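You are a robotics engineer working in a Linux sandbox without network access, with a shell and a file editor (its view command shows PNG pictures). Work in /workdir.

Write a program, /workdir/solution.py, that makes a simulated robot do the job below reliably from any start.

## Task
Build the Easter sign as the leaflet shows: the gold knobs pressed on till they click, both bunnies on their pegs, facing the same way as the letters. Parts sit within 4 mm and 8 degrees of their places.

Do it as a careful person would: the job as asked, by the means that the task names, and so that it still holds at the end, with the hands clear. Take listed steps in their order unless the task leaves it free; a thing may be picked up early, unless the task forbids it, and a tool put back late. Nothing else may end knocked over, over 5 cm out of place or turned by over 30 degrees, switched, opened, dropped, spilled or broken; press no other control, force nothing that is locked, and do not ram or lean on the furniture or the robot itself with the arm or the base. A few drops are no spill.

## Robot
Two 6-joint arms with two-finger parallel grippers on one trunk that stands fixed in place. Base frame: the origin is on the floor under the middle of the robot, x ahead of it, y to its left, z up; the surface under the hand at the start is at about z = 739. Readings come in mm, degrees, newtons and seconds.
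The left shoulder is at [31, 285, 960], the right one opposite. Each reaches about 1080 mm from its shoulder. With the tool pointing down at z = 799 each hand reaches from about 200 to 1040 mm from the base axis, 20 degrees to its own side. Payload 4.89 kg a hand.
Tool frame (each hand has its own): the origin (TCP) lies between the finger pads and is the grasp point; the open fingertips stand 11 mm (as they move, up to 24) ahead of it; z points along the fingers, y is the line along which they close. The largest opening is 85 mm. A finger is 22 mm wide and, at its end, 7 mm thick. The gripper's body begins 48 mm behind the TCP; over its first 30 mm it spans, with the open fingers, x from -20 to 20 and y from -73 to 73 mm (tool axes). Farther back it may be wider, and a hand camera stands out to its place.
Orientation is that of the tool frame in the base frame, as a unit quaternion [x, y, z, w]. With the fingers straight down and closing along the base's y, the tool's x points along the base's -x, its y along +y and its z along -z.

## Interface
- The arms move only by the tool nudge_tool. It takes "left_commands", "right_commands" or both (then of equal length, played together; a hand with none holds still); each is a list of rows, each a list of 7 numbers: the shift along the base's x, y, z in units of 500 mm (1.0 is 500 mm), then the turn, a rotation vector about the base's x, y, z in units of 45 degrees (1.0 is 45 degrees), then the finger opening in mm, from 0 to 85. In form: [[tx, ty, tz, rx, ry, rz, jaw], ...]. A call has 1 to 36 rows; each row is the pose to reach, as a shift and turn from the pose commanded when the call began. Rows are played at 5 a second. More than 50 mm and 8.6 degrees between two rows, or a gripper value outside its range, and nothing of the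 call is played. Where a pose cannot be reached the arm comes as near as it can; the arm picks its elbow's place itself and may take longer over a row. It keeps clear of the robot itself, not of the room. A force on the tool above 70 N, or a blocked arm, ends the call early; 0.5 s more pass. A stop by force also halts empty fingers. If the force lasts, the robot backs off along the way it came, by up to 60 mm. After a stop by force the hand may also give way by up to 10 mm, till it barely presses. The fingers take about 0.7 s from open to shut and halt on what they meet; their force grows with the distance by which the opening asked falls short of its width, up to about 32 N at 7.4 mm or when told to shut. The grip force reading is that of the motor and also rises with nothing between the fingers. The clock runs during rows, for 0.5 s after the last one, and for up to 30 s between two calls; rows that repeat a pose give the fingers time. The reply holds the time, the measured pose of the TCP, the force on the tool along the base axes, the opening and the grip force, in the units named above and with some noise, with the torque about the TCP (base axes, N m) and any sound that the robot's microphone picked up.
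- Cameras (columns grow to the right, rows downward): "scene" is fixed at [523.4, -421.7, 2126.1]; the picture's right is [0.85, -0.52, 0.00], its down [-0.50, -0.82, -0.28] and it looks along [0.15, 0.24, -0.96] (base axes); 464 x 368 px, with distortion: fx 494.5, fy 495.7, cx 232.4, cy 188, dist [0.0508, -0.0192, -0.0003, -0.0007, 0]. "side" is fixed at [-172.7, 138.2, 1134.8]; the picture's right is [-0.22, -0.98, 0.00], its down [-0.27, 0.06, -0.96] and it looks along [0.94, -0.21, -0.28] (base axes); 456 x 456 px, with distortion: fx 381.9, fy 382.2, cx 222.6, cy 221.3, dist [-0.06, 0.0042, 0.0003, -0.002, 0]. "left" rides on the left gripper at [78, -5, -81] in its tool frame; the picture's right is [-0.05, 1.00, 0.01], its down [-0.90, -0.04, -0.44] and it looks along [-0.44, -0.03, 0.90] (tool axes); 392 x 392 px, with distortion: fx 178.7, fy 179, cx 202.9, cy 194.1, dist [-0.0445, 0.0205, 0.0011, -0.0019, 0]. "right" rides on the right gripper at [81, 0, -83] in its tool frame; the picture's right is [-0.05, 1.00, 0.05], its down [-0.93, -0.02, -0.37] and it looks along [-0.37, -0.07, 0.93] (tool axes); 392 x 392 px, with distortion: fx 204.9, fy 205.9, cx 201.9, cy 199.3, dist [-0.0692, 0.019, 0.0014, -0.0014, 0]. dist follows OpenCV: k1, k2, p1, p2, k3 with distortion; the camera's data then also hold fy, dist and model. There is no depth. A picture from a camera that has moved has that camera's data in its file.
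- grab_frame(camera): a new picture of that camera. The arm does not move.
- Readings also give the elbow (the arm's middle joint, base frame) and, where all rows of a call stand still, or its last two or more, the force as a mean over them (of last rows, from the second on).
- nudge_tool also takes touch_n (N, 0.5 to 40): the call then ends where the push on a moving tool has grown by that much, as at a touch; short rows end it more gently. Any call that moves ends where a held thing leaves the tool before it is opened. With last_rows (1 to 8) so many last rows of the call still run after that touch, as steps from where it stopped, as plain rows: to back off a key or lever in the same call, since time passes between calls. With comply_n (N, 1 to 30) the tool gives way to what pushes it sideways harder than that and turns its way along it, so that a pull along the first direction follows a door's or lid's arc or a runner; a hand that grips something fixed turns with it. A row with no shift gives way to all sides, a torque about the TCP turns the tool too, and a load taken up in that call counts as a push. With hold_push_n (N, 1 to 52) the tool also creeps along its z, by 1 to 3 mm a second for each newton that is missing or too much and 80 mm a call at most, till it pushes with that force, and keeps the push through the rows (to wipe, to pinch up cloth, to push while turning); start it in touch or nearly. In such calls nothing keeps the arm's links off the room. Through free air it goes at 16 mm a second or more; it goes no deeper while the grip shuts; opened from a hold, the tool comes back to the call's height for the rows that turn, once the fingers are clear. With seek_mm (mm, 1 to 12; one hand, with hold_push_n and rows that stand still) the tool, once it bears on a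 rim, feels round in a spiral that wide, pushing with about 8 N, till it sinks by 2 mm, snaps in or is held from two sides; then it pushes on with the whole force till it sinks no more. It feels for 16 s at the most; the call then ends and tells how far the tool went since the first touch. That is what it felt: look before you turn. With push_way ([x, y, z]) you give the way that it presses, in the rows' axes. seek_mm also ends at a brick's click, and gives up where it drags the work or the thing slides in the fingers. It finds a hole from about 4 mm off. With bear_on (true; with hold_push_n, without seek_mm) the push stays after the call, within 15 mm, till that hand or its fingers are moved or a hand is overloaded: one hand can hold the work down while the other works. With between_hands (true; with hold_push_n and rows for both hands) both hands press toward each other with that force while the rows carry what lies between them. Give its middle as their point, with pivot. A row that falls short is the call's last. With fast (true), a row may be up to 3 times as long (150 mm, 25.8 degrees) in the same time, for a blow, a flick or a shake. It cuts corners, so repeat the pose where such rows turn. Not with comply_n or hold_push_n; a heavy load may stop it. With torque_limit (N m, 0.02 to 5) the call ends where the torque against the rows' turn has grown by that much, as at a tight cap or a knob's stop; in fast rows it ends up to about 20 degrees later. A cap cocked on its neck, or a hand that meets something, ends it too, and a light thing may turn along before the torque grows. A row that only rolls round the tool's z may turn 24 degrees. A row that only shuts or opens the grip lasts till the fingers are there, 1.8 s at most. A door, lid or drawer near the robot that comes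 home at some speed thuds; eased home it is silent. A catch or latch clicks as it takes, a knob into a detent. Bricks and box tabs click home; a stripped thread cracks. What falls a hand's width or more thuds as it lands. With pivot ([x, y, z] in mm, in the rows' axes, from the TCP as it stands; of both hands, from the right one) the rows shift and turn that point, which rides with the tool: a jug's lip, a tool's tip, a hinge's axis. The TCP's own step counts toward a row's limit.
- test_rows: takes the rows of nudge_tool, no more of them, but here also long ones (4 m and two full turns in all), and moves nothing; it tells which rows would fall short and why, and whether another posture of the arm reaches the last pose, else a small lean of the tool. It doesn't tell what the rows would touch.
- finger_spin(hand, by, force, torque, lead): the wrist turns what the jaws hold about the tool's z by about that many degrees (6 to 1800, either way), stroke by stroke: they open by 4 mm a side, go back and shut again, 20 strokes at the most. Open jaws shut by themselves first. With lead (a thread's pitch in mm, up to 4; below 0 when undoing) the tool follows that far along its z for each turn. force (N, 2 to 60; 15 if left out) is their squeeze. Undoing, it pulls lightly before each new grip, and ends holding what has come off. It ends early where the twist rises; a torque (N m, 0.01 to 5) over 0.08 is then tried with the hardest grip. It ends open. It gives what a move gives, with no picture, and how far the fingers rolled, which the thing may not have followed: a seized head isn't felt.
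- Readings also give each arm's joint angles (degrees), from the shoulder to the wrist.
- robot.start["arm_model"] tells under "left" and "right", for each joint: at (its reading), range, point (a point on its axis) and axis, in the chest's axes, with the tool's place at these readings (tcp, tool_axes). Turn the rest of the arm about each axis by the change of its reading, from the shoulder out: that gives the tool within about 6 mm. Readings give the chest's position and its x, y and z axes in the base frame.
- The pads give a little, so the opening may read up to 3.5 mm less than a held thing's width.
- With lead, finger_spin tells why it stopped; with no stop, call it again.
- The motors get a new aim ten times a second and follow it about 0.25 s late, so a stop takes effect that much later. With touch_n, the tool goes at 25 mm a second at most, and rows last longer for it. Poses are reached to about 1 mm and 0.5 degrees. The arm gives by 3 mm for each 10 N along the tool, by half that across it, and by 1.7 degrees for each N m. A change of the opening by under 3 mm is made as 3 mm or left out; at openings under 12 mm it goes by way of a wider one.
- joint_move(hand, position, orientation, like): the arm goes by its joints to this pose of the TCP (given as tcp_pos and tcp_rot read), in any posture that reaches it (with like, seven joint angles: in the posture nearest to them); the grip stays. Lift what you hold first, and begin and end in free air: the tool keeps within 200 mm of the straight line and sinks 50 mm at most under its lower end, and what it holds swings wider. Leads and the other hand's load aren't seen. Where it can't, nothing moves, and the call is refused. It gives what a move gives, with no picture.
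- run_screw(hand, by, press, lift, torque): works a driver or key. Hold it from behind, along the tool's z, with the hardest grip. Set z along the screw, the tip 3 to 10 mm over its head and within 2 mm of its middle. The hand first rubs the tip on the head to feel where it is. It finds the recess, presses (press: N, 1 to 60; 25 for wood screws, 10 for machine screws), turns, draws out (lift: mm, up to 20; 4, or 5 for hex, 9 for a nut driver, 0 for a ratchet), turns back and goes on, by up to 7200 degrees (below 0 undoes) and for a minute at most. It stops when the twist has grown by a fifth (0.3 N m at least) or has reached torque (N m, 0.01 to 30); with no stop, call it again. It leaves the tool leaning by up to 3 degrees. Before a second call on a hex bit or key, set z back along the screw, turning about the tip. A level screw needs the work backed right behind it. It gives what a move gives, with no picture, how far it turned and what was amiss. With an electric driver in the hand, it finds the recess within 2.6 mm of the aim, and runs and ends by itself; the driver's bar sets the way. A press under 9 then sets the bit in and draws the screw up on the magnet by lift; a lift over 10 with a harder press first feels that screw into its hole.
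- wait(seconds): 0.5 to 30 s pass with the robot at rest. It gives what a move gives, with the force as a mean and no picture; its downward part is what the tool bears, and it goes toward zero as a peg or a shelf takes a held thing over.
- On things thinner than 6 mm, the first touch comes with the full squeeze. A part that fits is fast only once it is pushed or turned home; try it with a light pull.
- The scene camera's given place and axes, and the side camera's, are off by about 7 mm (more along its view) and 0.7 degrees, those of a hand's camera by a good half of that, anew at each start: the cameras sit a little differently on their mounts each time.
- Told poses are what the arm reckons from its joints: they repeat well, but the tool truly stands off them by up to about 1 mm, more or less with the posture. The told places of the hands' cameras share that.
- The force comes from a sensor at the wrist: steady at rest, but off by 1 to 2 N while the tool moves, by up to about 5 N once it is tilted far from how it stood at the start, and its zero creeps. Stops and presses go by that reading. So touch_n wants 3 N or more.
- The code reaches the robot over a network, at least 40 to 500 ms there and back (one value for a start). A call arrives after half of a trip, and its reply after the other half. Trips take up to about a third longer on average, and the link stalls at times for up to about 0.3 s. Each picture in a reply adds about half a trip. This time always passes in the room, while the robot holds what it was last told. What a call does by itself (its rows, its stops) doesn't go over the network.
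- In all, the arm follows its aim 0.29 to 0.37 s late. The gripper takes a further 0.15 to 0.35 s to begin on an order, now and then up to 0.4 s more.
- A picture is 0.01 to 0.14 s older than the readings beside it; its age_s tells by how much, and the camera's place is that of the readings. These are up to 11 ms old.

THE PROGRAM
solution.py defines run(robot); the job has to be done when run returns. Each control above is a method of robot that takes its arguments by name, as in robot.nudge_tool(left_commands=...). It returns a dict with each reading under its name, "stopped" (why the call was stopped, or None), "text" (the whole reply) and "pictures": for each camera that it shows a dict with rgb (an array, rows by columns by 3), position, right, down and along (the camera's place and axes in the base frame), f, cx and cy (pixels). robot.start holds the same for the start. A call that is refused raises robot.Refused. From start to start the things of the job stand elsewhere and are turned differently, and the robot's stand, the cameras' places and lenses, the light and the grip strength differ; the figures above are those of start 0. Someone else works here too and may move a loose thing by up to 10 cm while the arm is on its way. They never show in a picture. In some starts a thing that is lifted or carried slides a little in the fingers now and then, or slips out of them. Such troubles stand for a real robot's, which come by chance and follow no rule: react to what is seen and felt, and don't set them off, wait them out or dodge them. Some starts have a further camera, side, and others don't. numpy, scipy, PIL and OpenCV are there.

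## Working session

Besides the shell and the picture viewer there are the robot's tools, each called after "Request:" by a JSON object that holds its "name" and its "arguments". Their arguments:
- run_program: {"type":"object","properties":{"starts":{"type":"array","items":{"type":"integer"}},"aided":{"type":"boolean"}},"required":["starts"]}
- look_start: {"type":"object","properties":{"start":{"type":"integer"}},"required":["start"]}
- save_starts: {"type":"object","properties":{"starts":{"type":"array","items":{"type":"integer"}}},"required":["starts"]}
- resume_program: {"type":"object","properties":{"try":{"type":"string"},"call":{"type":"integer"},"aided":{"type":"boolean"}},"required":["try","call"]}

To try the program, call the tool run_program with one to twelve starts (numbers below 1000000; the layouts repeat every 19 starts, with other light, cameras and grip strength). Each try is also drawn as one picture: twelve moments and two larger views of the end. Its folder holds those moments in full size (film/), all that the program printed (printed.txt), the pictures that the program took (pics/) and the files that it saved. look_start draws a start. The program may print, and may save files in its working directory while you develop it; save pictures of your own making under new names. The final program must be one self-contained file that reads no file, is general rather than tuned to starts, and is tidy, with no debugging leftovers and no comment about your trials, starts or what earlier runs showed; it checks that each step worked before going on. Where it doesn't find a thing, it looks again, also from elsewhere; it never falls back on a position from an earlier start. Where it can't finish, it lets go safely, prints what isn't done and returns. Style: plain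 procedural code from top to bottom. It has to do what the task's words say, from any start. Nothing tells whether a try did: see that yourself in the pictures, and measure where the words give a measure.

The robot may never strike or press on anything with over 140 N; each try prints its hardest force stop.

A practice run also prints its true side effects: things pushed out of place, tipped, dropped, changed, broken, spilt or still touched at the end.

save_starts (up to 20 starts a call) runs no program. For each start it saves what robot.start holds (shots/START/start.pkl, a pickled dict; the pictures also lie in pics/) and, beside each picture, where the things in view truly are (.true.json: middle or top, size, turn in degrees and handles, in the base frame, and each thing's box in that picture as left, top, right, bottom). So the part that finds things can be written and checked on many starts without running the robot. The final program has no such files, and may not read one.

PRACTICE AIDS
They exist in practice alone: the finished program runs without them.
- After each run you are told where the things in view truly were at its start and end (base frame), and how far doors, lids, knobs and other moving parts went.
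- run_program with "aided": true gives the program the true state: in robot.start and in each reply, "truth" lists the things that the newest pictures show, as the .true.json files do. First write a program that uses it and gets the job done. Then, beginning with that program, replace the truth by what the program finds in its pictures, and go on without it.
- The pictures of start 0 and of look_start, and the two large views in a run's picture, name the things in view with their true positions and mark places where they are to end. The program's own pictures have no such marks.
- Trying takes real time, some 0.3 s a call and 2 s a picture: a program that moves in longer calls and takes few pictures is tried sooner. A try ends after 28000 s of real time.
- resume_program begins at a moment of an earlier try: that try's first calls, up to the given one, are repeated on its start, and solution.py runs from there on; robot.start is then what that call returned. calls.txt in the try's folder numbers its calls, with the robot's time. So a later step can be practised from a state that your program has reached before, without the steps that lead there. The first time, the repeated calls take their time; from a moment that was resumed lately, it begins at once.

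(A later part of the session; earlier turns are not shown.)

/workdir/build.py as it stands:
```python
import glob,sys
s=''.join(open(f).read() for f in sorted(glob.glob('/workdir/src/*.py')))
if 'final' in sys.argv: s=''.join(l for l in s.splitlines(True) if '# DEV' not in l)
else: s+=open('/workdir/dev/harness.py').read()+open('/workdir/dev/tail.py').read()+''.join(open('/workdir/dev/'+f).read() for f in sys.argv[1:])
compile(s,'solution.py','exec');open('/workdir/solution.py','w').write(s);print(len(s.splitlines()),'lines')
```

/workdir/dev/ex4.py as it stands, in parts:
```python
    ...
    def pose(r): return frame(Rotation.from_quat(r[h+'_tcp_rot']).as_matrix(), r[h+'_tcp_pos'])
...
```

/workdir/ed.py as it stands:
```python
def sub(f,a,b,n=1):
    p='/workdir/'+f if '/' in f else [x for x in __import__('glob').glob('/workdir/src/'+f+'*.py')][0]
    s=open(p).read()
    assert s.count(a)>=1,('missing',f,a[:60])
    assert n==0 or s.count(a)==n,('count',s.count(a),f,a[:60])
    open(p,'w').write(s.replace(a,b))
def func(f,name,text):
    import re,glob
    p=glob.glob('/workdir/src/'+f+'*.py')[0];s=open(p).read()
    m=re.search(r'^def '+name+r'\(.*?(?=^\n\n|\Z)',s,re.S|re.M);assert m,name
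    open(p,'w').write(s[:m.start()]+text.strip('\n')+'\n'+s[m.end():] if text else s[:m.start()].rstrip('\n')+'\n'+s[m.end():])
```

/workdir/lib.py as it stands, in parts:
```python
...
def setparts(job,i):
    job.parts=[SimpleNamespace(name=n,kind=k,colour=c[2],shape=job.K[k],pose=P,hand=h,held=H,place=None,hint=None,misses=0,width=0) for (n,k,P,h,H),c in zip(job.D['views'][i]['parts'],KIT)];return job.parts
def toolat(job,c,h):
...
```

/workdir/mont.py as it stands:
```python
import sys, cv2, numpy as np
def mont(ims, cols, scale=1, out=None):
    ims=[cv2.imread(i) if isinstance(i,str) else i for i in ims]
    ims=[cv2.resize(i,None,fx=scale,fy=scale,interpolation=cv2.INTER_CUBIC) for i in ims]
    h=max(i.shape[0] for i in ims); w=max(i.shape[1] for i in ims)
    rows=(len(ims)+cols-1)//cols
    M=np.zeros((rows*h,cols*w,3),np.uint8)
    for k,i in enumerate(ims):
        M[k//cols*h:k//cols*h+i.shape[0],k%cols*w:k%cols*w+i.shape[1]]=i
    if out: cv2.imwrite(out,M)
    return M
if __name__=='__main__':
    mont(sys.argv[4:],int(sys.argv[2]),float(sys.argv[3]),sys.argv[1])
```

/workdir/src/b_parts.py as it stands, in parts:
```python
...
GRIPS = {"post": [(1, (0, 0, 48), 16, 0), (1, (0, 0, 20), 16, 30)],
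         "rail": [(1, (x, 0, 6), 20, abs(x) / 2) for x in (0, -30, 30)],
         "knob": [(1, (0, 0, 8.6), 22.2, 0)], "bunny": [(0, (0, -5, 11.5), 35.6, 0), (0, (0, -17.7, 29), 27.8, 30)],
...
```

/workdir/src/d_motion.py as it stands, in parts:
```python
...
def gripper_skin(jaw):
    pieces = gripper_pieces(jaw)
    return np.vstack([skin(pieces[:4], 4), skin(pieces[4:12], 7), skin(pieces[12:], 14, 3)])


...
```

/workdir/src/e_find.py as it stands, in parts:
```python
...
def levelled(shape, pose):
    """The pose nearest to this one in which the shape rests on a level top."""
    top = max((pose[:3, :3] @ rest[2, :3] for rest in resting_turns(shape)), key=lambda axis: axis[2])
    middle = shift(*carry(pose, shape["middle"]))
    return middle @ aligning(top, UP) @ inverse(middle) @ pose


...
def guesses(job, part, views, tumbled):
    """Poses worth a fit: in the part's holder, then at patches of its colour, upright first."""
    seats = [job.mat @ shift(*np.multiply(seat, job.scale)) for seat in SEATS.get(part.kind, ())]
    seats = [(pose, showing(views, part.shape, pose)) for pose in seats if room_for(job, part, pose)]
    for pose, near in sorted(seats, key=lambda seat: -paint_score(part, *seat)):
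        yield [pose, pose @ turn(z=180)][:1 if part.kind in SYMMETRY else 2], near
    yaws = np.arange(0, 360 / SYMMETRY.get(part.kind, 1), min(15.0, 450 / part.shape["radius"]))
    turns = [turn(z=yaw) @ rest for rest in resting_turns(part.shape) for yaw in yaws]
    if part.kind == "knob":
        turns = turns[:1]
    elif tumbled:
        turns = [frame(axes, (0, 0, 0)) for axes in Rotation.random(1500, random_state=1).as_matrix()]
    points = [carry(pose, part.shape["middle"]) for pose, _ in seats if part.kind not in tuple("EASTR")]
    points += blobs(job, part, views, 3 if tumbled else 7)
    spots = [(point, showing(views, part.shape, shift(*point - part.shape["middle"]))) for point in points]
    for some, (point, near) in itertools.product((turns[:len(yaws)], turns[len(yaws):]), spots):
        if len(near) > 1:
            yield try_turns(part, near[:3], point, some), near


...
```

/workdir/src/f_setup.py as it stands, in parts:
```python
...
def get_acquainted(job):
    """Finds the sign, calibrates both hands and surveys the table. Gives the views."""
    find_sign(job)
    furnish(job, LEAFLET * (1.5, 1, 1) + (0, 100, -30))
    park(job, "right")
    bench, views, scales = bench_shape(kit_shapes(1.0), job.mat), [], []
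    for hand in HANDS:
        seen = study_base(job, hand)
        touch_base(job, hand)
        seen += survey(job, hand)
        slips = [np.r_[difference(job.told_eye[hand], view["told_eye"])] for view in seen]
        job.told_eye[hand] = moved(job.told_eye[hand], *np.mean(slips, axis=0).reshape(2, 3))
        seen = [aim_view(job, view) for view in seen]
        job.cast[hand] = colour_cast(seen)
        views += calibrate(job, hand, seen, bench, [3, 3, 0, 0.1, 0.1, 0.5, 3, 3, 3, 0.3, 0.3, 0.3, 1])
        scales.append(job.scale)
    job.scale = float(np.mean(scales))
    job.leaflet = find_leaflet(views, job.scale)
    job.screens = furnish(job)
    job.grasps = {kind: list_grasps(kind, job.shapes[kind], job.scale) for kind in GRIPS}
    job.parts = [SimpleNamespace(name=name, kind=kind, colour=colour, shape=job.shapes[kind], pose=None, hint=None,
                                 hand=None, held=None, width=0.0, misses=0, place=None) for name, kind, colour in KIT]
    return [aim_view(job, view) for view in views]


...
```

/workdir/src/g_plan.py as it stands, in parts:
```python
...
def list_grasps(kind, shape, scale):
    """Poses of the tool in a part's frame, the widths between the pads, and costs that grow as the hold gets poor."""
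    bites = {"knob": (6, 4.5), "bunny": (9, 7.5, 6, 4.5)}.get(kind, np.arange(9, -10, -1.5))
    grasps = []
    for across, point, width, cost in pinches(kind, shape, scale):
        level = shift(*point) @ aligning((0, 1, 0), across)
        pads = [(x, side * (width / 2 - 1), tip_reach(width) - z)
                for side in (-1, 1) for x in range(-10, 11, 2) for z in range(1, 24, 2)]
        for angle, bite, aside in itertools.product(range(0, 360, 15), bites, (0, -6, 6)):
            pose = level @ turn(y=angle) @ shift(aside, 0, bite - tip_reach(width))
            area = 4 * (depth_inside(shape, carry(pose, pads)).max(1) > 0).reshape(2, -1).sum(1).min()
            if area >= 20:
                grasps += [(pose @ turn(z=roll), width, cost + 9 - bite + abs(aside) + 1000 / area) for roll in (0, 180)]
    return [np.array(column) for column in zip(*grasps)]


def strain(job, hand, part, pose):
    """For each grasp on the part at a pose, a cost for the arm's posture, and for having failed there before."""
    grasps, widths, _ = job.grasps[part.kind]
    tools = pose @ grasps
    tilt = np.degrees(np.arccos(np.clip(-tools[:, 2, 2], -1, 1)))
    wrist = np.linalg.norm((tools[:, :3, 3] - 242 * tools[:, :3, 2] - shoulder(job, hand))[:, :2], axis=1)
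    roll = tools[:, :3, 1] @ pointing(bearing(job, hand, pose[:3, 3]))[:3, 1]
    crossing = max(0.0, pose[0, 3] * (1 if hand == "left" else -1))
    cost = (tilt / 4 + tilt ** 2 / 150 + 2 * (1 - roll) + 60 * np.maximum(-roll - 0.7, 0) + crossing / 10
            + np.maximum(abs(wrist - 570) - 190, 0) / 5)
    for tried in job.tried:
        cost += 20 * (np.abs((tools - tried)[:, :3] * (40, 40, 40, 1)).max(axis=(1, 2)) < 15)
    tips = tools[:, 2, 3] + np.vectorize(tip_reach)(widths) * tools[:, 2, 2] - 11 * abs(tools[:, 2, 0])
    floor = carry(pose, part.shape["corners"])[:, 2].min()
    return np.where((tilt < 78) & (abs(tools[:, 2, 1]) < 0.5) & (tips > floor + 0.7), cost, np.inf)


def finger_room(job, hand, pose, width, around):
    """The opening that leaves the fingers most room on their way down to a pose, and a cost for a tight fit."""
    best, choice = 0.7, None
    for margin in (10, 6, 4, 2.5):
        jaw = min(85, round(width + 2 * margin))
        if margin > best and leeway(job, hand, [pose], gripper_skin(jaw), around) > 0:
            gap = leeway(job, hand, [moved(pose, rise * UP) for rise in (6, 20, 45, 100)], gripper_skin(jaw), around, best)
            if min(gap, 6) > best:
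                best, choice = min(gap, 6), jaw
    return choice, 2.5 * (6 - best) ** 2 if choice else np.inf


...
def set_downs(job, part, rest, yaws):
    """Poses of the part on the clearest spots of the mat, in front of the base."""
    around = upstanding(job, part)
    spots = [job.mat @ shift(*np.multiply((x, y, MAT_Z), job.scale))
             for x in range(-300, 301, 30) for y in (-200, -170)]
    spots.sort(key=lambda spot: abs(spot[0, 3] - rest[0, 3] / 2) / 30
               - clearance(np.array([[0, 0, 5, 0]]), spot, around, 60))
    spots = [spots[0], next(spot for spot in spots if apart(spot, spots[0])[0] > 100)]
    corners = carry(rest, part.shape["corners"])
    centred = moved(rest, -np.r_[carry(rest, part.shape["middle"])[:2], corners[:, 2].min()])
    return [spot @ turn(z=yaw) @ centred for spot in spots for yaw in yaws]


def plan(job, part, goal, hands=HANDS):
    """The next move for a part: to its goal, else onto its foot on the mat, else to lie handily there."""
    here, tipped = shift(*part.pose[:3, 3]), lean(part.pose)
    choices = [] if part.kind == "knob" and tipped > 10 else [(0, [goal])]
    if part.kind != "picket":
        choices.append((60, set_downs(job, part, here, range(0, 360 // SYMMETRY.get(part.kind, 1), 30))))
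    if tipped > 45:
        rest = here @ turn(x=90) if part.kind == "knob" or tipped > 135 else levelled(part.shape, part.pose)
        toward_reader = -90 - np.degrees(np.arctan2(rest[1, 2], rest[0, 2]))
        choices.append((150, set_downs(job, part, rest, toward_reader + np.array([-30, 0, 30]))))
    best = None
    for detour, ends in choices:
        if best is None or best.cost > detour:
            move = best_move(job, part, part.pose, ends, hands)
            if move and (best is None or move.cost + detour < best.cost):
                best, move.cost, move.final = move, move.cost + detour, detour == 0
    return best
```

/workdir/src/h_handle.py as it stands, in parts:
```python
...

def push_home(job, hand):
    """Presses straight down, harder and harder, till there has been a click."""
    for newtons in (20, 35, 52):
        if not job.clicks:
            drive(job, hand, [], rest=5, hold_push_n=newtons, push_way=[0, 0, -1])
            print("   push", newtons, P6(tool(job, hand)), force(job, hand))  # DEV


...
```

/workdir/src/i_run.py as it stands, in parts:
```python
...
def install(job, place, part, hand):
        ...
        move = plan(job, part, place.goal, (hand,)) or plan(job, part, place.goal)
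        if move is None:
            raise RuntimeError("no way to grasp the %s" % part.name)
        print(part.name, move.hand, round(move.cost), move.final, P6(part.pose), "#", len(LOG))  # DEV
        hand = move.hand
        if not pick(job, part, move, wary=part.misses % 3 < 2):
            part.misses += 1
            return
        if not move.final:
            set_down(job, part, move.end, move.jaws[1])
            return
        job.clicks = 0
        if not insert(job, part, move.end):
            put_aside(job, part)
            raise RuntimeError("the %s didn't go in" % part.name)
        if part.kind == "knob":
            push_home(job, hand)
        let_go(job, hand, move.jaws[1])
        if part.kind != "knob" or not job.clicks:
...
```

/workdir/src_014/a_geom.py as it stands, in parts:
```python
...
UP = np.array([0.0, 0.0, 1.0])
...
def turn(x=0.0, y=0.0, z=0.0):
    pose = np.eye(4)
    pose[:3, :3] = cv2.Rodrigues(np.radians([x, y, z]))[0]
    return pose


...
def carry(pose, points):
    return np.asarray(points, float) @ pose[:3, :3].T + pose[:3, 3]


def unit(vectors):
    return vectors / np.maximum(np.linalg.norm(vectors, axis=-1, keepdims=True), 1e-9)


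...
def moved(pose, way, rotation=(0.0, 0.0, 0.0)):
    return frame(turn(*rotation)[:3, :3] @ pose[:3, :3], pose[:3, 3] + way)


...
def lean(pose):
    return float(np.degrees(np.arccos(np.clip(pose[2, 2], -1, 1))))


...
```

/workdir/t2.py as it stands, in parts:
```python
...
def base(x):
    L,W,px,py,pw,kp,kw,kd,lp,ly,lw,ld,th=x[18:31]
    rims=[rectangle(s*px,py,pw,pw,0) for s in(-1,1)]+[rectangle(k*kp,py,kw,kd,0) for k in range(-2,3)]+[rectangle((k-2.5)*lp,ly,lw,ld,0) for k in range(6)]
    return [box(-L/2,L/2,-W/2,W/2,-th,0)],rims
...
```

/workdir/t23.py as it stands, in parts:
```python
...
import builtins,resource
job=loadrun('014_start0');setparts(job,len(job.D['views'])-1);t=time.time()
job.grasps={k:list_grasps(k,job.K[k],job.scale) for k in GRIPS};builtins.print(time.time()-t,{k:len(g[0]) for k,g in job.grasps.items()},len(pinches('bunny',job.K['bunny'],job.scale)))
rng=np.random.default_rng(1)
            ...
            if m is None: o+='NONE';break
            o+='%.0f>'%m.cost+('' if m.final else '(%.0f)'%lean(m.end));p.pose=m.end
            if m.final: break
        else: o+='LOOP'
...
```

```bash
cd /workdir && export OMP_NUM_THREADS=1 OPENBLAS_NUM_THREADS=1 && cat > e1.py <<'E'
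from ed import *
sub('g_','side * (width / 2 - 1),','side * (0.475 * width - 0.8),')
sub('g_','abs(tools[:, 2, 1]) < 0.5)','abs(tools[:, 2, 1]) < 0.62)')
sub('g_','choices.append((150, set_downs(job, part, rest, toward_reader + np.array([-30, 0, 30]))))','choices.append((150 + 100 * part.staged, set_downs(job, part, rest, toward_reader + np.array([-30, 0, 30]))))')
sub('f_','width=0.0, misses=0, place=None) for name','width=0.0, misses=0, staged=0, place=None)\n                 for name')
sub('i_','''        if not move.final:
''','''        if not move.final:
            part.staged += 1
''')
sub('e_','''    points = [carry(pose, part.shape["middle"]) for pose, _ in seats''','''    turns = [rotation for rotation in turns if part.kind != "rail" or lean(rotation) < 100]
    points = [carry(pose, part.shape["middle"]) for pose, _ in seats''')
sub('./lib.py','misses=0,','misses=0,staged=0,')
sub('./mkres.py','misses=0,','misses=0,staged=0,')
sub('./t23.py','p.pose=m.end\n','p.pose=m.end;p.staged=n+1\n')
sub('./t23.py','t=time.time()\n        for n','t=time.time();p.staged=0\n        for n')
sub('./t23.py',"o+='%.0f>'%m.cost","o+='%.0fw%.0f>'%(m.cost,m.width)")
E
python3 e1.py; (timeout 550 python3 t23.py beige > o1.txt 2>&1 & timeout 550 python3 t23.py knob  > o2.txt 2>&1; wait; cat o1.txt o2.txt | grep -v '{')
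```

```text
beige 0:33w33> 0:23w33> 105:196w56>(0)39w33> 105:198w56>(0)23w33> 98:182w56>(0)38w33> 98:189w56>(0)23w33> 69:107w33> 69:110w33>(0)34w33> 83:153w33>(0)34w33> 83:150w33>(0)48w33> 118:106w33> 118:103w33> 67:47w33> 67:69w33> 129:162w33>(129)261w33>(129)361w33>(129)461w33>(129)561w33>(129)LOOP 7s 129:163w33>(129)173w33>(0)34w33> 137:183w33>(90)127w33>(0)34w33> 110:206w56>(98)183w56>(0)21w33> 7s 169:NONE 60:157w56>(0)23w33> 8s 42:52w33> 9:25w33>
MB 202
knob 0:47w21> 0:47w21> 180:238w21>(90)161w21>(0)14w21> 180:238w21>(90)161w21>(0)14w21> 163:218w21>(90)160w21>(0)14w21> 163:221w21>(90)148w21>(0)15w21> 163:239w21>(90)148w21>(0)15w21> 163:229w21>(90)150w21>(0)15w21> 163:217w21>(90)160w21>(0)14w21> 163:218w21>(90)160w21>(0)14w21> 163:219w21>(90)160w21>(0)14w21> 163:224w21>(90)148w21>(0)15w21> 147:198w21>(90)150w21>(0)15w21> 147:196w21>(90)150w21>(0)15w21> 147:194w21>(90)150w21>(0)15w21> 147:195w21>(90)150w21>(0)15w21> 137:192w21>(90)148w21>(0)15w21> 110:176w21>(90)267w21>(90)367w21>(90)467w21>(90)567w21>(90)LOOP 169:227w21>(90)267w21>(90)367w21>(90)467w21>(90)567w21>(90)LOOP 60:114w21>(0)47w21> 42:95w21>(0)14w21> 9:23w21>
MB 202
```

```bash
cd /workdir && export OMP_NUM_THREADS=1 OPENBLAS_NUM_THREADS=1 && cat > e1.py <<'E'
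from ed import *
sub('g_','''corners[:, 2].min()])
''','''corners[:, 2].min() - drop])
''')
sub('g_','''    corners = carry(rest, part.shape["corners"])
''','''    corners, drop = carry(rest, part.shape["corners"]), 4.5 if part.kind == "knob" else 0.5
''')
sub('g_','''in front of the base."""''','''in front of the base.

    A knob is so low that slanting fingers reach the mat a little before it does.
    """''')
sub('g_','''        rest = here @ turn(x=90) if part.kind == "knob" or tipped > 135 else levelled(part.shape, part.pose)
''','''        righting = unit(np.cross(part.pose[:3, 2], UP) + 0.1 * part.pose[:3, 0]) * min(90, tipped - 60)
        rest = moved(part.pose, 0, righting * (tipped > 120))
        rest = here @ turn(x=90) if part.kind == "knob" else levelled(part.shape, rest)
''')
E
python3 e1.py; (timeout 550 python3 t23.py beige pink > o1.txt 2>&1 & timeout 550 python3 t23.py knob green > o2.txt 2>&1; wait; cat o1.txt o2.txt | grep -v '{'); python3 build.py
```

```text
beige 0:33w33> 0:23w33> 105:192w56>(0)37w33> 105:197w56>(0)23w33> 98:182w56>(0)38w33> 98:188w56>(0)23w33> 69:107w33> 69:110w33>(0)34w33> 83:153w33>(0)34w33> 83:150w33>(0)48w33> 118:106w33> 118:103w33> 67:47w33> 67:69w33> 129:167w33>(0)34w33> 129:185w33>(69)106w33>(0)39w33> 137:208w33>(69)106w33>(0)22w33> 110:206w56>(98)182w56>(0)21w33> 7s 169:226w33>(67)50w33> 60:157w56>(0)23w33> 8s 42:52w33> 9:25w33>
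pink 0:20w11> 0:31w11> 90:156w32>(0)14w11> 90:156w32>(0)15w11> 90:158w32>(0)33w11> 90:155w32>(0)33w11> 92:127w11>(0)17w11> 92:94w11> 91:65w11> 91:88w11> 180:243w32>(90)156w32>(0)14w11> 180:256w32>(90)156w32>(0)14w11> 52:83w11> 133:215w32>(0)33w11> 166:197w11>(92)91w11> 83:112w11> 6s 137:207w32>(90)155w32>(0)19w11> 110:155w11>(0)15w11>
MB 201
knob 0:47w21> 0:47w21> 180:238w21>(90)161w21>(0)14w21> 180:238w21>(90)161w21>(0)14w21> 163:218w21>(90)160w21>(0)14w21> 163:221w21>(90)148w21>(0)15w21> 163:239w21>(90)148w21>(0)15w21> 163:229w21>(90)150w21>(0)15w21> 163:217w21>(90)160w21>(0)14w21> 163:218w21>(90)160w21>(0)14w21> 163:219w21>(90)160w21>(0)14w21> 163:224w21>(90)148w21>(0)15w21> 147:198w21>(90)150w21>(0)15w21> 147:196w21>(90)150w21>(0)15w21> 147:194w21>(90)150w21>(0)15w21> 147:195w21>(90)150w21>(0)15w21> 137:192w21>(90)148w21>(0)15w21> 110:176w21>(90)267w21>(90)367w21>(90)467w21>(90)567w21>(90)LOOP 169:227w21>(90)267w21>(90)367w21>(90)467w21>(90)567w21>(90)LOOP 60:114w21>(0)47w21> 42:95w21>(0)14w21> 9:23w21>
green 0:24w11> 0:23w11> 90:171w32>(0)21w11> 90:175w32>(0)25w11> 90:169w32>(0)21w11> 90:176w32>(0)25w11> 92:127w11>(0)22w11> 92:82w11> 92:116w11>(0)19w11> 92:87w11> 174:198w11>(92)95w11> 174:198w11>(92)95w11> 52:70w11> 133:219w32>(90)176w32>(0)20w11> 166:196w11>(92)82w11> 83:100w11> 137:209w32>(90)176w32>(0)28w11> 110:159w11>(0)19w11>
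MB 201
1786 lines
```

```bash
cd /workdir && export OMP_NUM_THREADS=1 OPENBLAS_NUM_THREADS=1 && cat > e1.py <<'E'
from ed import *
sub('g_','(tips > floor + 0.7)','(tips > floor - (8 if part.kind in ("knob", "rail") else 0))')
sub('g_','gripper_skin(jaw), around) > 0:','gripper_skin(jaw), around) > 0.6:')
sub('b_','[(1, (x, 0, 6), 20,','[(1, (x, 0, 2), 20,')
E
python3 e1.py; (timeout 550 python3 t23.py rail picket > o1.txt 2>&1 & timeout 550 python3 t23.py knob > o2.txt 2>&1; wait; cat o1.txt o2.txt | grep -v '{'); python3 build.py
```

```text
rail 0:37w19> 0:36w19> 180:NONE 180:NONE 90:NONE 90:NONE 90:NONE 90:NONE 0:30w19> 0:36w19> 0:30w19> 0:30w19> 0:36w19> 0:30w19>
picket 0:28w6> 0:11w6> 90:139w24> 90:161w24> 90:137w24> 90:138w24> 90:105w6> 90:59w6> 90:92w6> 90:62w6> 65:106w24> 79:120w24> 113:159w24> 86:114w24> 111:201w24>(90)160w24> 77:109w24> 6s
MB 202
knob 0:47w21> 0:47w21> 180:218w21>(90)129w21>(0)14w21> 180:218w21>(90)129w21>(0)14w21> 163:209w21>(90)129w21>(0)14w21> 163:214w21>(90)129w21>(0)15w21> 163:228w21>(90)128w21>(0)47w21> 163:219w21>(90)129w21>(0)14w21> 163:207w21>(90)129w21>(0)14w21> 163:208w21>(90)129w21>(0)14w21> 163:208w21>(90)129w21>(0)14w21> 163:211w21>(90)129w21>(0)15w21> 147:198w21>(90)129w21>(0)15w21> 147:196w21>(90)129w21>(0)15w21> 147:194w21>(90)129w21>(0)15w21> 147:195w21>(90)129w21>(0)15w21> 137:191w21>(90)128w21>(0)47w21> 110:176w21>(90)128w21>(0)47w21> 169:217w21>(90)129w21>(0)15w21> 60:108w21>(0)47w21> 42:96w21>(0)14w21> 9:24w21>
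MB 202
1786 lines
```

```bash
cd /workdir && cat > e1.py <<'E'
from ed import *
sub('h_','def push_home(job, hand):','def push_home(job, hand, forces):')
sub('h_','for newtons in (20, 35, 52):','for newtons in forces:')
sub('h_','    push_home(job, hand)\n','    push_home(job, hand, (20, 35, 52))\n')
sub('i_','push_home(job, hand)','push_home(job, hand, (22,))')
E
python3 e1.py; python3 build.py; grep -h -A1 'snap' runs/01[46]*/log.txt | grep -o 'push [0-9]*\|short\|touch' | sort | uniq -c; rm -rf runs/00[1-8]_*/pics runs/01[0-3]_*/pics
```

```text
1786 lines
     11 push 20
      2 push 35
      7 short
      7 touch
```

Request:
{"name": "run_program", "arguments": {"starts": [39,43,48,50,51,54,56], "aided": true}}

```text
start 39: the program ran to its end; ended at 1329 s after 532 calls; force stops 0; side effects: none; picture: runs/017_start39/film.png
truly, at the start (base frame, mm): fence post middle [716.0, 417.0, 798.0], turned 102.0 degrees; fence post middle [654.0, 404.0, 798.0], turned -169.0 degrees; fence rail middle [624.0, 56.0, 771.0], turned 106.0 degrees; fence picket middle [740.0, 337.0, 813.0], turned -78.0 degrees; fence picket middle [697.0, 328.0, 813.0], turned -78.0 degrees; fence picket middle [654.0, 319.0, 813.0], turned -78.0 degrees; fence picket middle [611.0, 310.0, 813.0], turned -78.0 degrees; fence picket middle [568.0, 302.0, 813.0], turned -78.0 degrees; pink letter middle [648.0, -314.0, 786.0], turned -61.0 degrees; yellow letter middle [873.0, -201.0, 786.0], turned 100.0 degrees; green letter middle [902.0, -148.0, 778.0], turned 152.0 degrees; blue letter middle [788.0, -264.0, 786.0], turned -80.0 degrees; purple letter middle [653.0, -225.0, 786.0], turned 21.0 degrees; orange letter middle [944.0, -222.0, 754.0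], turned -78.0 degrees; black bunny middle [578.0, 418.0, 785.0], turned 119.0 degrees; beige bunny middle [581.0, -91.0, 785.0], turned 6.0 degrees
truly, at the end (base frame, mm): fence post middle [747.0, 202.0, 810.0], turned 102.0 degrees; fence post middle [800.0, -50.0, 810.0], turned -169.0 degrees; fence rail middle [773.0, 76.0, 839.0], turned 102.0 degrees; fence picket middle [764.0, 119.0, 825.0], turned -78.0 degrees; fence picket middle [755.0, 164.0, 825.0], turned -78.0 degrees; fence picket middle [773.0, 76.0, 825.0], turned -78.0 degrees; fence picket middle [783.0, 32.0, 825.0], turned -78.0 degrees; fence picket middle [792.0, -12.0, 825.0], turned -78.0 degrees; pink letter middle [693.0, 163.0, 798.0], turned -78.0 degrees; yellow letter middle [701.0, 123.0, 798.0], turned -78.0 degrees; green letter middle [710.0, 83.0, 798.0], turned -78.0 degrees; blue letter middle [718.0, 43.0, 798.0], turned 102.0 degrees; purple letter middle [727.0, 3.0, 798.0], turned -78.0 degrees; orange letter middle [735.0, -36.0, 798.0], turned -78.0 degrees; black bunny middle [688.0, 226.0, 810.0], turned 12.0 degrees; beige bunny middle [756.0, -97.0, 810.0], turned 12.0 degrees
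The sign is built.
END calls 533 pics 175 robot time 1328.9 real 1157

start 43: the program ran to its end; ended at 1630 s after 552 calls; force stops 0; side effects: es beige on the floor; picture: runs/017_start43/film.png
truly, at the start (base frame, mm): fence post middle [748.0, 214.0, 785.0], turned 92.0 degrees; fence post middle [683.0, 218.0, 785.0], turned -99.0 degrees; fence rail middle [533.0, -117.0, 754.0], turned 80.0 degrees; fence picket middle [750.0, 129.0, 800.0], turned -94.0 degrees; fence picket middle [705.0, 132.0, 800.0], turned -94.0 degrees; fence picket middle [660.0, 135.0, 800.0], turned -94.0 degrees; fence picket middle [616.0, 137.0, 800.0], turned -94.0 degrees; fence picket middle [556.0, 131.0, 800.0], turned -105.0 degrees; pink letter middle [640.0, -399.0, 772.0], turned -95.0 degrees; yellow letter middle [811.0, -434.0, 740.0], turned 110.0 degrees; green letter middle [787.0, -406.0, 750.0], turned 170.0 degrees; blue letter middle [778.0, -501.0, 764.0], turned 106.0 degrees; purple letter middle [483.0, -497.0, 772.0], turned 48.0 degrees; orange letter middle [502.0, -441.0, 772.0], turned 131.0 degrees; black bunny middle [438.0, -423.0, 771.0], turned 101.0 degrees; beige bunny middle [474.0, 119.0, 771.0], turned 35.0 degrees
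truly, at the end (base frame, mm): fence post middle [720.0, 11.0, 797.0], turned 88.0 degrees; fence post middle [705.0, -251.0, 797.0], turned -93.0 degrees; fence rail middle [713.0, -120.0, 826.0], turned 87.0 degrees; fence picket middle [736.0, 96.0, 768.0], turned -1.0 degrees; fence picket middle [704.0, 92.0, 769.0], turned 54.0 degrees; fence picket middle [674.0, 111.0, 767.0], turned 146.0 degrees; fence picket middle [603.0, 88.0, 762.0], turned 87.0 degrees; fence picket middle [522.0, 195.0, 745.0], turned -155.0 degrees; pink letter middle [641.0, -378.0, 772.0], turned -93.0 degrees; yellow letter middle [811.0, -434.0, 740.0], turned 110.0 degrees; green letter middle [787.0, -406.0, 750.0], turned 170.0 degrees; blue letter middle [778.0, -501.0, 764.0], turned 106.0 degrees; purple letter middle [486.0, -479.0, 772.0], turned 49.0 degrees; orange letter middle [475.0, -448.0, 748.0], turned 131.0 degrees; black bunny middle [439.0, -406.0, 771.0], turned 102.0 degrees; beige bunny middle [192.0, -521.0, 21.0], turned -54.0 degrees
Not done: picket, picket, picket, picket, picket, pink E, yellow A, green S, blue T, purple E, orange R, black bunny, beige bunny
END calls 553 pics 234 robot time 1629.7 real 2735

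start 48: the program ran to its end; ended at 1085 s after 493 calls; force stops 0; side effects: none; picture: runs/017_start48/film.png
truly, at the start (base frame, mm): fence post middle [891.0, 95.0, 784.0], turned 76.0 degrees; fence post middle [831.0, 110.0, 784.0], turned -105.0 degrees; fence rail middle [652.0, -193.0, 758.0], turned -104.0 degrees; fence picket middle [878.0, 15.0, 799.0], turned -104.0 degrees; fence picket middle [836.0, 25.0, 799.0], turned -104.0 degrees; fence picket middle [795.0, 36.0, 799.0], turned -104.0 degrees; fence picket middle [753.0, 46.0, 799.0], turned -104.0 degrees; fence picket middle [712.0, 57.0, 799.0], turned -104.0 degrees; pink letter middle [547.0, -488.0, 772.0], turned 116.0 degrees; yellow letter middle [653.0, -572.0, 772.0], turned 15.0 degrees; green letter middle [779.0, -605.0, 764.0], turned 32.0 degrees; blue letter middle [811.0, -548.0, 764.0], turned -36.0 degrees; purple letter middle [682.0, -460.0, 772.0], turned -102.0 degrees; orange letter middle [554.0, -539.0, 772.0], turned -110.0 degrees; black bunny middle [609.0, -44.0, 771.0], turned -94.0 degrees; beige bunny middle [559.0, -410.0, 771.0], turned -6.0 degrees
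truly, at the end (base frame, mm): fence post middle [826.0, -107.0, 796.0], turned 75.0 degrees; fence post middle [765.0, -350.0, 796.0], turned 165.0 degrees; fence rail middle [795.0, -229.0, 824.0], turned -104.0 degrees; fence picket middle [774.0, -314.0, 810.0], turned -104.0 degrees; fence picket middle [796.0, -229.0, 810.0], turned -104.0 degrees; fence picket middle [806.0, -187.0, 810.0], turned -104.0 degrees; fence picket middle [817.0, -145.0, 810.0], turned -104.0 degrees; fence picket middle [785.0, -272.0, 810.0], turned -104.0 degrees; pink letter middle [763.0, -118.0, 783.0], turned -104.0 degrees; yellow letter middle [753.0, -157.0, 783.0], turned 76.0 degrees; green letter middle [743.0, -195.0, 783.0], turned -104.0 degrees; blue letter middle [734.0, -234.0, 783.0], turned 76.0 degrees; purple letter middle [724.0, -272.0, 783.0], turned -104.0 degrees; orange letter middle [713.0, -312.0, 783.0], turned -104.0 degrees; black bunny middle [786.0, -61.0, 796.0], turned -14.0 degrees; beige bunny middle [707.0, -374.0, 796.0], turned -15.0 degrees
The sign is built.
END calls 494 pics 162 robot time 1085.2 real 962

start 50: the program ran to its end; ended at 1296 s after 449 calls; force stops 0; side effects: none; picture: runs/017_start50/film.png
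truly, at the start (base frame, mm): fence post middle [715.0, 424.0, 791.0], turned 6.0 degrees; fence post middle [656.0, 412.0, 791.0], turned 96.0 degrees; fence rail middle [626.0, 69.0, 765.0], turned -79.0 degrees; fence picket middle [738.0, 348.0, 805.0], turned -79.0 degrees; fence picket middle [697.0, 339.0, 805.0], turned -79.0 degrees; fence picket middle [656.0, 331.0, 805.0], turned -79.0 degrees; fence picket middle [615.0, 323.0, 805.0], turned -79.0 degrees; fence picket middle [574.0, 314.0, 805.0], turned -79.0 degrees; pink letter middle [666.0, -261.0, 779.0], turned -141.0 degrees; yellow letter middle [766.0, -153.0, 779.0], turned 102.0 degrees; green letter middle [931.0, -211.0, 772.0], turned 138.0 degrees; blue letter middle [895.0, -138.0, 772.0], turned -56.0 degrees; purple letter middle [648.0, -224.0, 779.0], turned -176.0 degrees; orange letter middle [698.0, -167.0, 779.0], turned -79.0 degrees; black bunny middle [579.0, 478.0, 771.0], turned -132.0 degrees; beige bunny middle [745.0, -333.0, 771.0], turned 81.0 degrees
truly, at the end (base frame, mm): fence post middle [744.0, 218.0, 802.0], turned 11.0 degrees; fence post middle [793.0, -22.0, 802.0], turned 101.0 degrees; fence rail middle [768.0, 98.0, 829.0], turned -79.0 degrees; fence picket middle [760.0, 140.0, 817.0], turned -79.0 degrees; fence picket middle [751.0, 182.0, 817.0], turned -79.0 degrees; fence picket middle [768.0, 98.0, 817.0], turned -79.0 degrees; fence picket middle [777.0, 56.0, 817.0], turned -79.0 degrees; fence picket middle [785.0, 14.0, 817.0], turned 101.0 degrees; pink letter middle [666.0, -261.0, 779.0], turned -141.0 degrees; yellow letter middle [766.0, -153.0, 779.0], turned 102.0 degrees; green letter middle [931.0, -211.0, 772.0], turned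 138.0 degrees; blue letter middle [895.0, -138.0, 772.0], turned -56.0 degrees; purple letter middle [648.0, -224.0, 779.0], turned -176.0 degrees; orange letter middle [698.0, -167.0, 779.0], turned -79.0 degrees; black bunny middle [579.0, 478.0, 771.0], turned -132.0 degrees; beige bunny middle [745.0, -333.0, 771.0], turned 81.0 degrees
Not done: picket, pink E, yellow A, green S, blue T, purple E, orange R, black bunny, beige bunny
END calls 450 pics 151 robot time 1296.3 real 1336

start 51: the program ran to its end; ended at 1083 s after 480 calls; force stops 0; side effects: none; picture: runs/017_start51/film.png
truly, at the start (base frame, mm): fence post middle [682.0, 280.0, 788.0], turned 167.0 degrees; fence post middle [618.0, 288.0, 788.0], turned 77.0 degrees; fence rail middle [469.0, -73.0, 760.0], turned 87.0 degrees; fence picket middle [678.0, 195.0, 803.0], turned -97.0 degrees; fence picket middle [634.0, 201.0, 803.0], turned -97.0 degrees; fence picket middle [590.0, 207.0, 803.0], turned -97.0 degrees; fence picket middle [545.0, 213.0, 803.0], turned -97.0 degrees; fence picket middle [501.0, 219.0, 803.0], turned -97.0 degrees; pink letter middle [403.0, -394.0, 775.0], turned -108.0 degrees; yellow letter middle [411.0, -314.0, 775.0], turned 76.0 degrees; green letter middle [678.0, -337.0, 767.0], turned 98.0 degrees; blue letter middle [668.0, -412.0, 767.0], turned 37.0 degrees; purple letter middle [533.0, -320.0, 775.0], turned 83.0 degrees; orange letter middle [419.0, -351.0, 775.0], turned -1.0 degrees; black bunny middle [399.0, 88.0, 774.0], turned 7.0 degrees; beige bunny middle [407.0, 183.0, 774.0], turned 30.0 degrees
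truly, at the end (base frame, mm): fence post middle [640.0, 63.0, 800.0], turned 173.0 degrees; fence post middle [606.0, -196.0, 800.0], turned 82.0 degrees; fence rail middle [623.0, -66.0, 829.0], turned 83.0 degrees; fence picket middle [628.0, -21.0, 815.0], turned -97.0 degrees; fence picket middle [634.0, 24.0, 815.0], turned -97.0 degrees; fence picket middle [623.0, -66.0, 815.0], turned -97.0 degrees; fence picket middle [617.0, -112.0, 815.0], turned -97.0 degrees; fence picket middle [610.0, -157.0, 815.0], turned -97.0 degrees; pink letter middle [574.0, 44.0, 787.0], turned -97.0 degrees; yellow letter middle [569.0, 3.0, 787.0], turned 83.0 degrees; green letter middle [564.0, -39.0, 787.0], turned -98.0 degrees; blue letter middle [559.0, -79.0, 787.0], turned 82.0 degrees; purple letter middle [553.0, -120.0, 787.0], turned -98.0 degrees; orange letter middle [548.0, -162.0, 787.0], turned -98.0 degrees; black bunny middle [592.0, 107.0, 800.0], turned -7.0 degrees; beige bunny middle [549.0, -227.0, 800.0], turned -7.0 degrees
The sign is built.
END calls 481 pics 157 robot time 1083.4 real 993

start 54: the program ran to its end; ended at 1168 s after 513 calls; force stops 0; side effects: none; picture: runs/017_start54/film.png
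truly, at the start (base frame, mm): fence post middle [642.0, 462.0, 792.0], turned -88.0 degrees; fence post middle [578.0, 454.0, 792.0], turned 1.0 degrees; fence rail middle [500.0, 91.0, 761.0], turned 78.0 degrees; fence picket middle [658.0, 379.0, 807.0], turned -83.0 degrees; fence picket middle [614.0, 374.0, 807.0], turned -83.0 degrees; fence picket middle [570.0, 369.0, 807.0], turned -83.0 degrees; fence picket middle [526.0, 364.0, 807.0], turned -83.0 degrees; fence picket middle [482.0, 359.0, 807.0], turned -83.0 degrees; pink letter middle [520.0, -188.0, 779.0], turned -150.0 degrees; yellow letter middle [653.0, -232.0, 779.0], turned 97.0 degrees; green letter middle [789.0, -198.0, 771.0], turned 27.0 degrees; blue letter middle [538.0, -238.0, 779.0], turned -66.0 degrees; purple letter middle [644.0, -154.0, 779.0], turned 96.0 degrees; orange letter middle [570.0, -162.0, 779.0], turned -83.0 degrees; black bunny middle [444.0, 465.0, 778.0], turned -164.0 degrees; beige bunny middle [415.0, 16.0, 778.0], turned -88.0 degrees
truly, at the end (base frame, mm): fence post middle [654.0, 242.0, 804.0], turned -83.0 degrees; fence post middle [684.0, -17.0, 804.0], turned 7.0 degrees; fence rail middle [669.0, 113.0, 833.0], turned 97.0 degrees; fence picket middle [664.0, 158.0, 819.0], turned -83.0 degrees; fence picket middle [658.0, 203.0, 819.0], turned -83.0 degrees; fence picket middle [669.0, 113.0, 819.0], turned -83.0 degrees; fence picket middle [674.0, 67.0, 819.0], turned -84.0 degrees; fence picket middle [679.0, 22.0, 819.0], turned -83.0 degrees; pink letter middle [596.0, 208.0, 791.0], turned -83.0 degrees; yellow letter middle [600.0, 166.0, 791.0], turned 97.0 degrees; green letter middle [605.0, 126.0, 791.0], turned -83.0 degrees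; blue letter middle [610.0, 85.0, 791.0], turned 97.0 degrees; purple letter middle [614.0, 43.0, 791.0], turned -83.0 degrees; orange letter middle [620.0, 2.0, 791.0], turned -83.0 degrees; black bunny middle [597.0, 273.0, 804.0], turned 7.0 degrees; beige bunny middle [636.0, -60.0, 804.0], turned 6.0 degrees
The sign is built.
END calls 514 pics 167 robot time 1168.0 real 1064

start 56: the program ran to its end; ended at 1187 s after 519 calls; force stops 0; side effects: none; picture: runs/017_start56/film.png
truly, at the start (base frame, mm): fence post middle [722.0, 433.0, 783.0], turned 104.0 degrees; fence post middle [659.0, 417.0, 783.0], turned 104.0 degrees; fence rail middle [641.0, 65.0, 756.0], turned 107.0 degrees; fence picket middle [749.0, 352.0, 799.0], turned -76.0 degrees; fence picket middle [705.0, 341.0, 799.0], turned -76.0 degrees; fence picket middle [662.0, 331.0, 799.0], turned -76.0 degrees; fence picket middle [618.0, 320.0, 799.0], turned -76.0 degrees; fence picket middle [575.0, 309.0, 799.0], turned -76.0 degrees; pink letter middle [709.0, -260.0, 771.0], turned 84.0 degrees; yellow letter middle [747.0, -280.0, 771.0], turned 104.0 degrees; green letter middle [920.0, -224.0, 771.0], turned -90.0 degrees; blue letter middle [946.0, -118.0, 738.0], turned -60.0 degrees; purple letter middle [665.0, -213.0, 771.0], turned -62.0 degrees; orange letter middle [943.0, -185.0, 763.0], turned -165.0 degrees; black bunny middle [508.0, 192.0, 769.0], turned 15.0 degrees; beige bunny middle [618.0, -51.0, 769.0], turned 118.0 degrees
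truly, at the end (base frame, mm): fence post middle [761.0, 213.0, 795.0], turned 103.0 degrees; fence post middle [824.0, -42.0, 795.0], turned 104.0 degrees; fence rail middle [792.0, 85.0, 825.0], turned 104.0 degrees; fence picket middle [781.0, 131.0, 811.0], turned -76.0 degrees; fence picket middle [771.0, 175.0, 811.0], turned -76.0 degrees; fence picket middle [792.0, 85.0, 811.0], turned -76.0 degrees; fence picket middle [803.0, 40.0, 811.0], turned -76.0 degrees; fence picket middle [814.0, -4.0, 811.0], turned -76.0 degrees; pink letter middle [707.0, 172.0, 783.0], turned -76.0 degrees; yellow letter middle [718.0, 131.0, 783.0], turned -76.0 degrees; green letter middle [727.0, 91.0, 783.0], turned -76.0 degrees; blue letter middle [737.0, 51.0, 783.0], turned -76.0 degrees; purple letter middle [748.0, 10.0, 783.0], turned -76.0 degrees; orange letter middle [757.0, -31.0, 783.0], turned -76.0 degrees; black bunny middle [700.0, 237.0, 795.0], turned 14.0 degrees; beige bunny middle [782.0, -92.0, 795.0], turned 14.0 degrees
The sign is built.
END calls 520 pics 168 robot time 1186.7 real 1070
```

```bash
cd /workdir; python3 sm.py 017_start43 | uniq | head -30; echo; python3 sm.py 017_start50 | uniq | head -24
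```

```text
== 017_start43
  post#93 #100 heard: thud, thud, thud, thud
  post#93 slid base 1 25 87
  post#93 bench [-17.64 -0.33 0. 0. 0. 0.16] [-21. -1.13 0. 0. 0. 0.27]
  post#93 hold 111 [(0.51, [0.0, 0.2, 0.0, 0.0]), (0.62, [-1.4, 0.1, 1.4, 3.1])] True
  post#93 refit green S False 0.28 [22.6 2.3]
  post#93 refit yellow A False 0.11 [57.4 179.1]
  post#93 search green S 0.68 [275.93 96.77 -16.02 -171.47 87.93 -88.62] 120
  post#93 search yellow A 0.33 [271.76 100.01 37.78 -177.52 2.68 -63.61] 120
  post#93 refit blue T False 0.22 [5.4 166.2]
  post#93 search blue T 0.81 [375.93 124.66 -33.65 0.08 -0.14 19.9] 127
  post#93 search yellow A 0.81 [319.7 124.59 -27.76 -89.94 -0.9 23.55] 127
  rail#133 short 0 [0.42 -0.13 10.93 0.11 -0.22 0.05] [-0.49 -0.13 0.6]
  rail#133 firm 9.230060847690368
  rail#133 => [0.34 0.72 9.37 -1.04 -3.81 0.19] False
  rail#161 slid base 0 15 51
  rail#161 bench [-0.09 -0.2 0. -0. 0. 0.02] [-3.39 -1. 0. 0. 0. 0.13]
  knob#232 slid base 1 39 109
  knob#232 bench [0.11 0.23 0. 0. 0. -0.02] [-3.31 -0.61 0. 0. 0. 0.09]
  knob#232 refit picket False 0.05 [5.5 4.7]
  knob#232 refit picket False 0.13 [26. 19.8]
  knob#232 refit picket True 0.16 [18.2 23.8]
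  knob#232 refit picket False 0.11 [11.3 15.]
  knob#232 search picket 0.77 [-258.74 -87.91 5.28 175.86 80.42 178.05] 263
  knob#232 search picket 0.46 [-278.4 14.31 -4.8 84.18 -2.11 58.74] 263
  knob#232 refit picket False 0.23 [14.8 20.7]
  knob#232 search picket 0.62 [-279.27 14.92 -4.46 84.16 -5.9 59.03] 269
  knob#232 search picket 0.55 [-274.56 44.5 -7.01 82.2 -2.08 92.97] 269
  knob#232 search picket 0.46 [-213.06 146.02 -7.78 -80.34 80.34 5.01] 269
  knob#232 search picket 0.39 [-178.4 312.57 104.39 160.83 63.97 -88.94] 275

== 017_start50
  post#100 hold 108 [(0.66, [1.8, 0.5, 1.3, 0.0]), (0.7, [0.7, 0.6, 2.8, 0.1])] False
  picket#197 firm 3.2819840360942436
  picket#261 hold 269 [(0.71, [3.2, 0.4, 1.9, 0.0]), (0.71, [3.3, 0.4, 3.0, -0.2])] False
  picket#261 short 0 [-0.51 0.07 38.66 -0.03 0.02 0.09] [0.5 1.43 1.2]
  picket#261 firm 38.55835938209171
  picket#261 refit picket True 0.3 [2.8 0.3]
  picket#261 search picket 0.75 [44.98 32.04 0.78 1.61 2.54 179.88] 279
  picket#261 => [2.35 -1.32 13.76 1.61 2.54 179.88] False
  picket#283 #289 stopped in row 13 (left hand): the held thing left the tool
  picket#283 Trouble: the picket has slipped
  picket#283 #293 heard: pop, pop
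  picket#283 #294 heard: thud
  picket#283 search picket 0.66 [-90.88 105.77 10.5 -132.13 -55.99 -37.77] 300
  picket#306 short 0 [0.09 0.74 73.68 0.22 0.04 -0.07] [-0.19 1.06 2.2]
  picket#306 short 0 [-0.64 1.6 71.06 0.24 0.03 -0.07] [-0.19 1.06 1.4]
  picket#306 hold 321 [(0.73, [-1.9, 0.5, -0.0, 0.0]), (0.76, [-0.8, 0.5, -0.0, 1.0])] False
  picket#306 short 2 [-2.57 0.67 71.33 0.24 0.04 -0.07] [0.3 0.96 1.7]
  picket#306 short 2 [1.38 0.39 71.08 0.28 0.04 -0.1] [-0.25 0.77 1.5]
  picket#306 short 1.8 [-0.02 2.79 71.52 0.27 0.04 -0.11] [0.2 0.47 2.1]
  picket#306 short 1.8 [-0.37 -2.67 71.17 -0.2 0.09 -0.19] [-0.1 0.53 1.8]
  picket#306 hold 333 [(0.45, [2.6, 0.4, 0.0, -0.0]), (0.47, [6.5, 0.4, -0.1, -5.7])] False
  picket#306 short 4 [-3.69 0.11 71.25 -0.21 0.09 -0.22] [-0.49 0.61 1.8]
  picket#306 short 4 [3.28 -0.46 71.78 -0.16 0.09 -0.22] [-0.39 0.59 1.8]
```

```bash
cd /workdir && python3 sm.py 017_start39 017_start48 017_start51 017_start54 017_start56 | uniq | grep -v 'snap\|END\|is built' | cut -c1-125 | head -50
```

```text
== 017_start39
  yellow#318 hold 327 [(0.71, [1.4, -0.0, 0.9, 0.0]), (0.83, [-0.9, -0.0, 5.9, 0.1])] True
  orange#421 #428 stopped in row 17 (left hand): the held thing left the tool
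  orange#421 Trouble: the left hand was held up: stopped in row 17 (left hand): the held thing left the tool; the commanded p
  orange#421 search orange R 0.79 [-140.7 -191.08 -19.79 89.78 -1.08 119.86] 438
== 017_start48
  picket#235 firm 3.271481758504521
  beige#449 #455 stopped in row 10 (right hand): the held thing left the tool
  beige#449 Trouble: the beige bunny has slipped
== 017_start51
== 017_start54
  knob#183 => [1.72 -0.34 -3.96 -0.05 -0.41 -0.01] False
  picket#202 short 0 [-0.06 0.66 20.55 0.12 0.06 0.02] [-0.24 0.53 1.4]
  picket#202 firm 20.44942174453476
  picket#202 refit picket True 0.41 [10. 1.1]
  picket#202 search picket 0.71 [-91. 35.08 -12.98 0.34 0.19 -179.89] 225
  purple#399 short 0 [-0.42 0.15 14.94 -0.05 0.38 -0.14] [-0.76 0.39 0.5]
  purple#399 short 0 [-0.99 -0. 13.98 -0.06 0.38 -0.13] [-0.63 0.68 -0.]
  purple#399 short 2 [0.2 -0.23 0.21 0.02 0.46 0.03] [-1.86 0.42 -0.4]
== 017_start56
  blue#431 hold 439 [(0.7, [-0.5, 0.2, -0.5, 0.0]), (0.8, [-2.9, 0.2, 1.9, 6.2])] True
```

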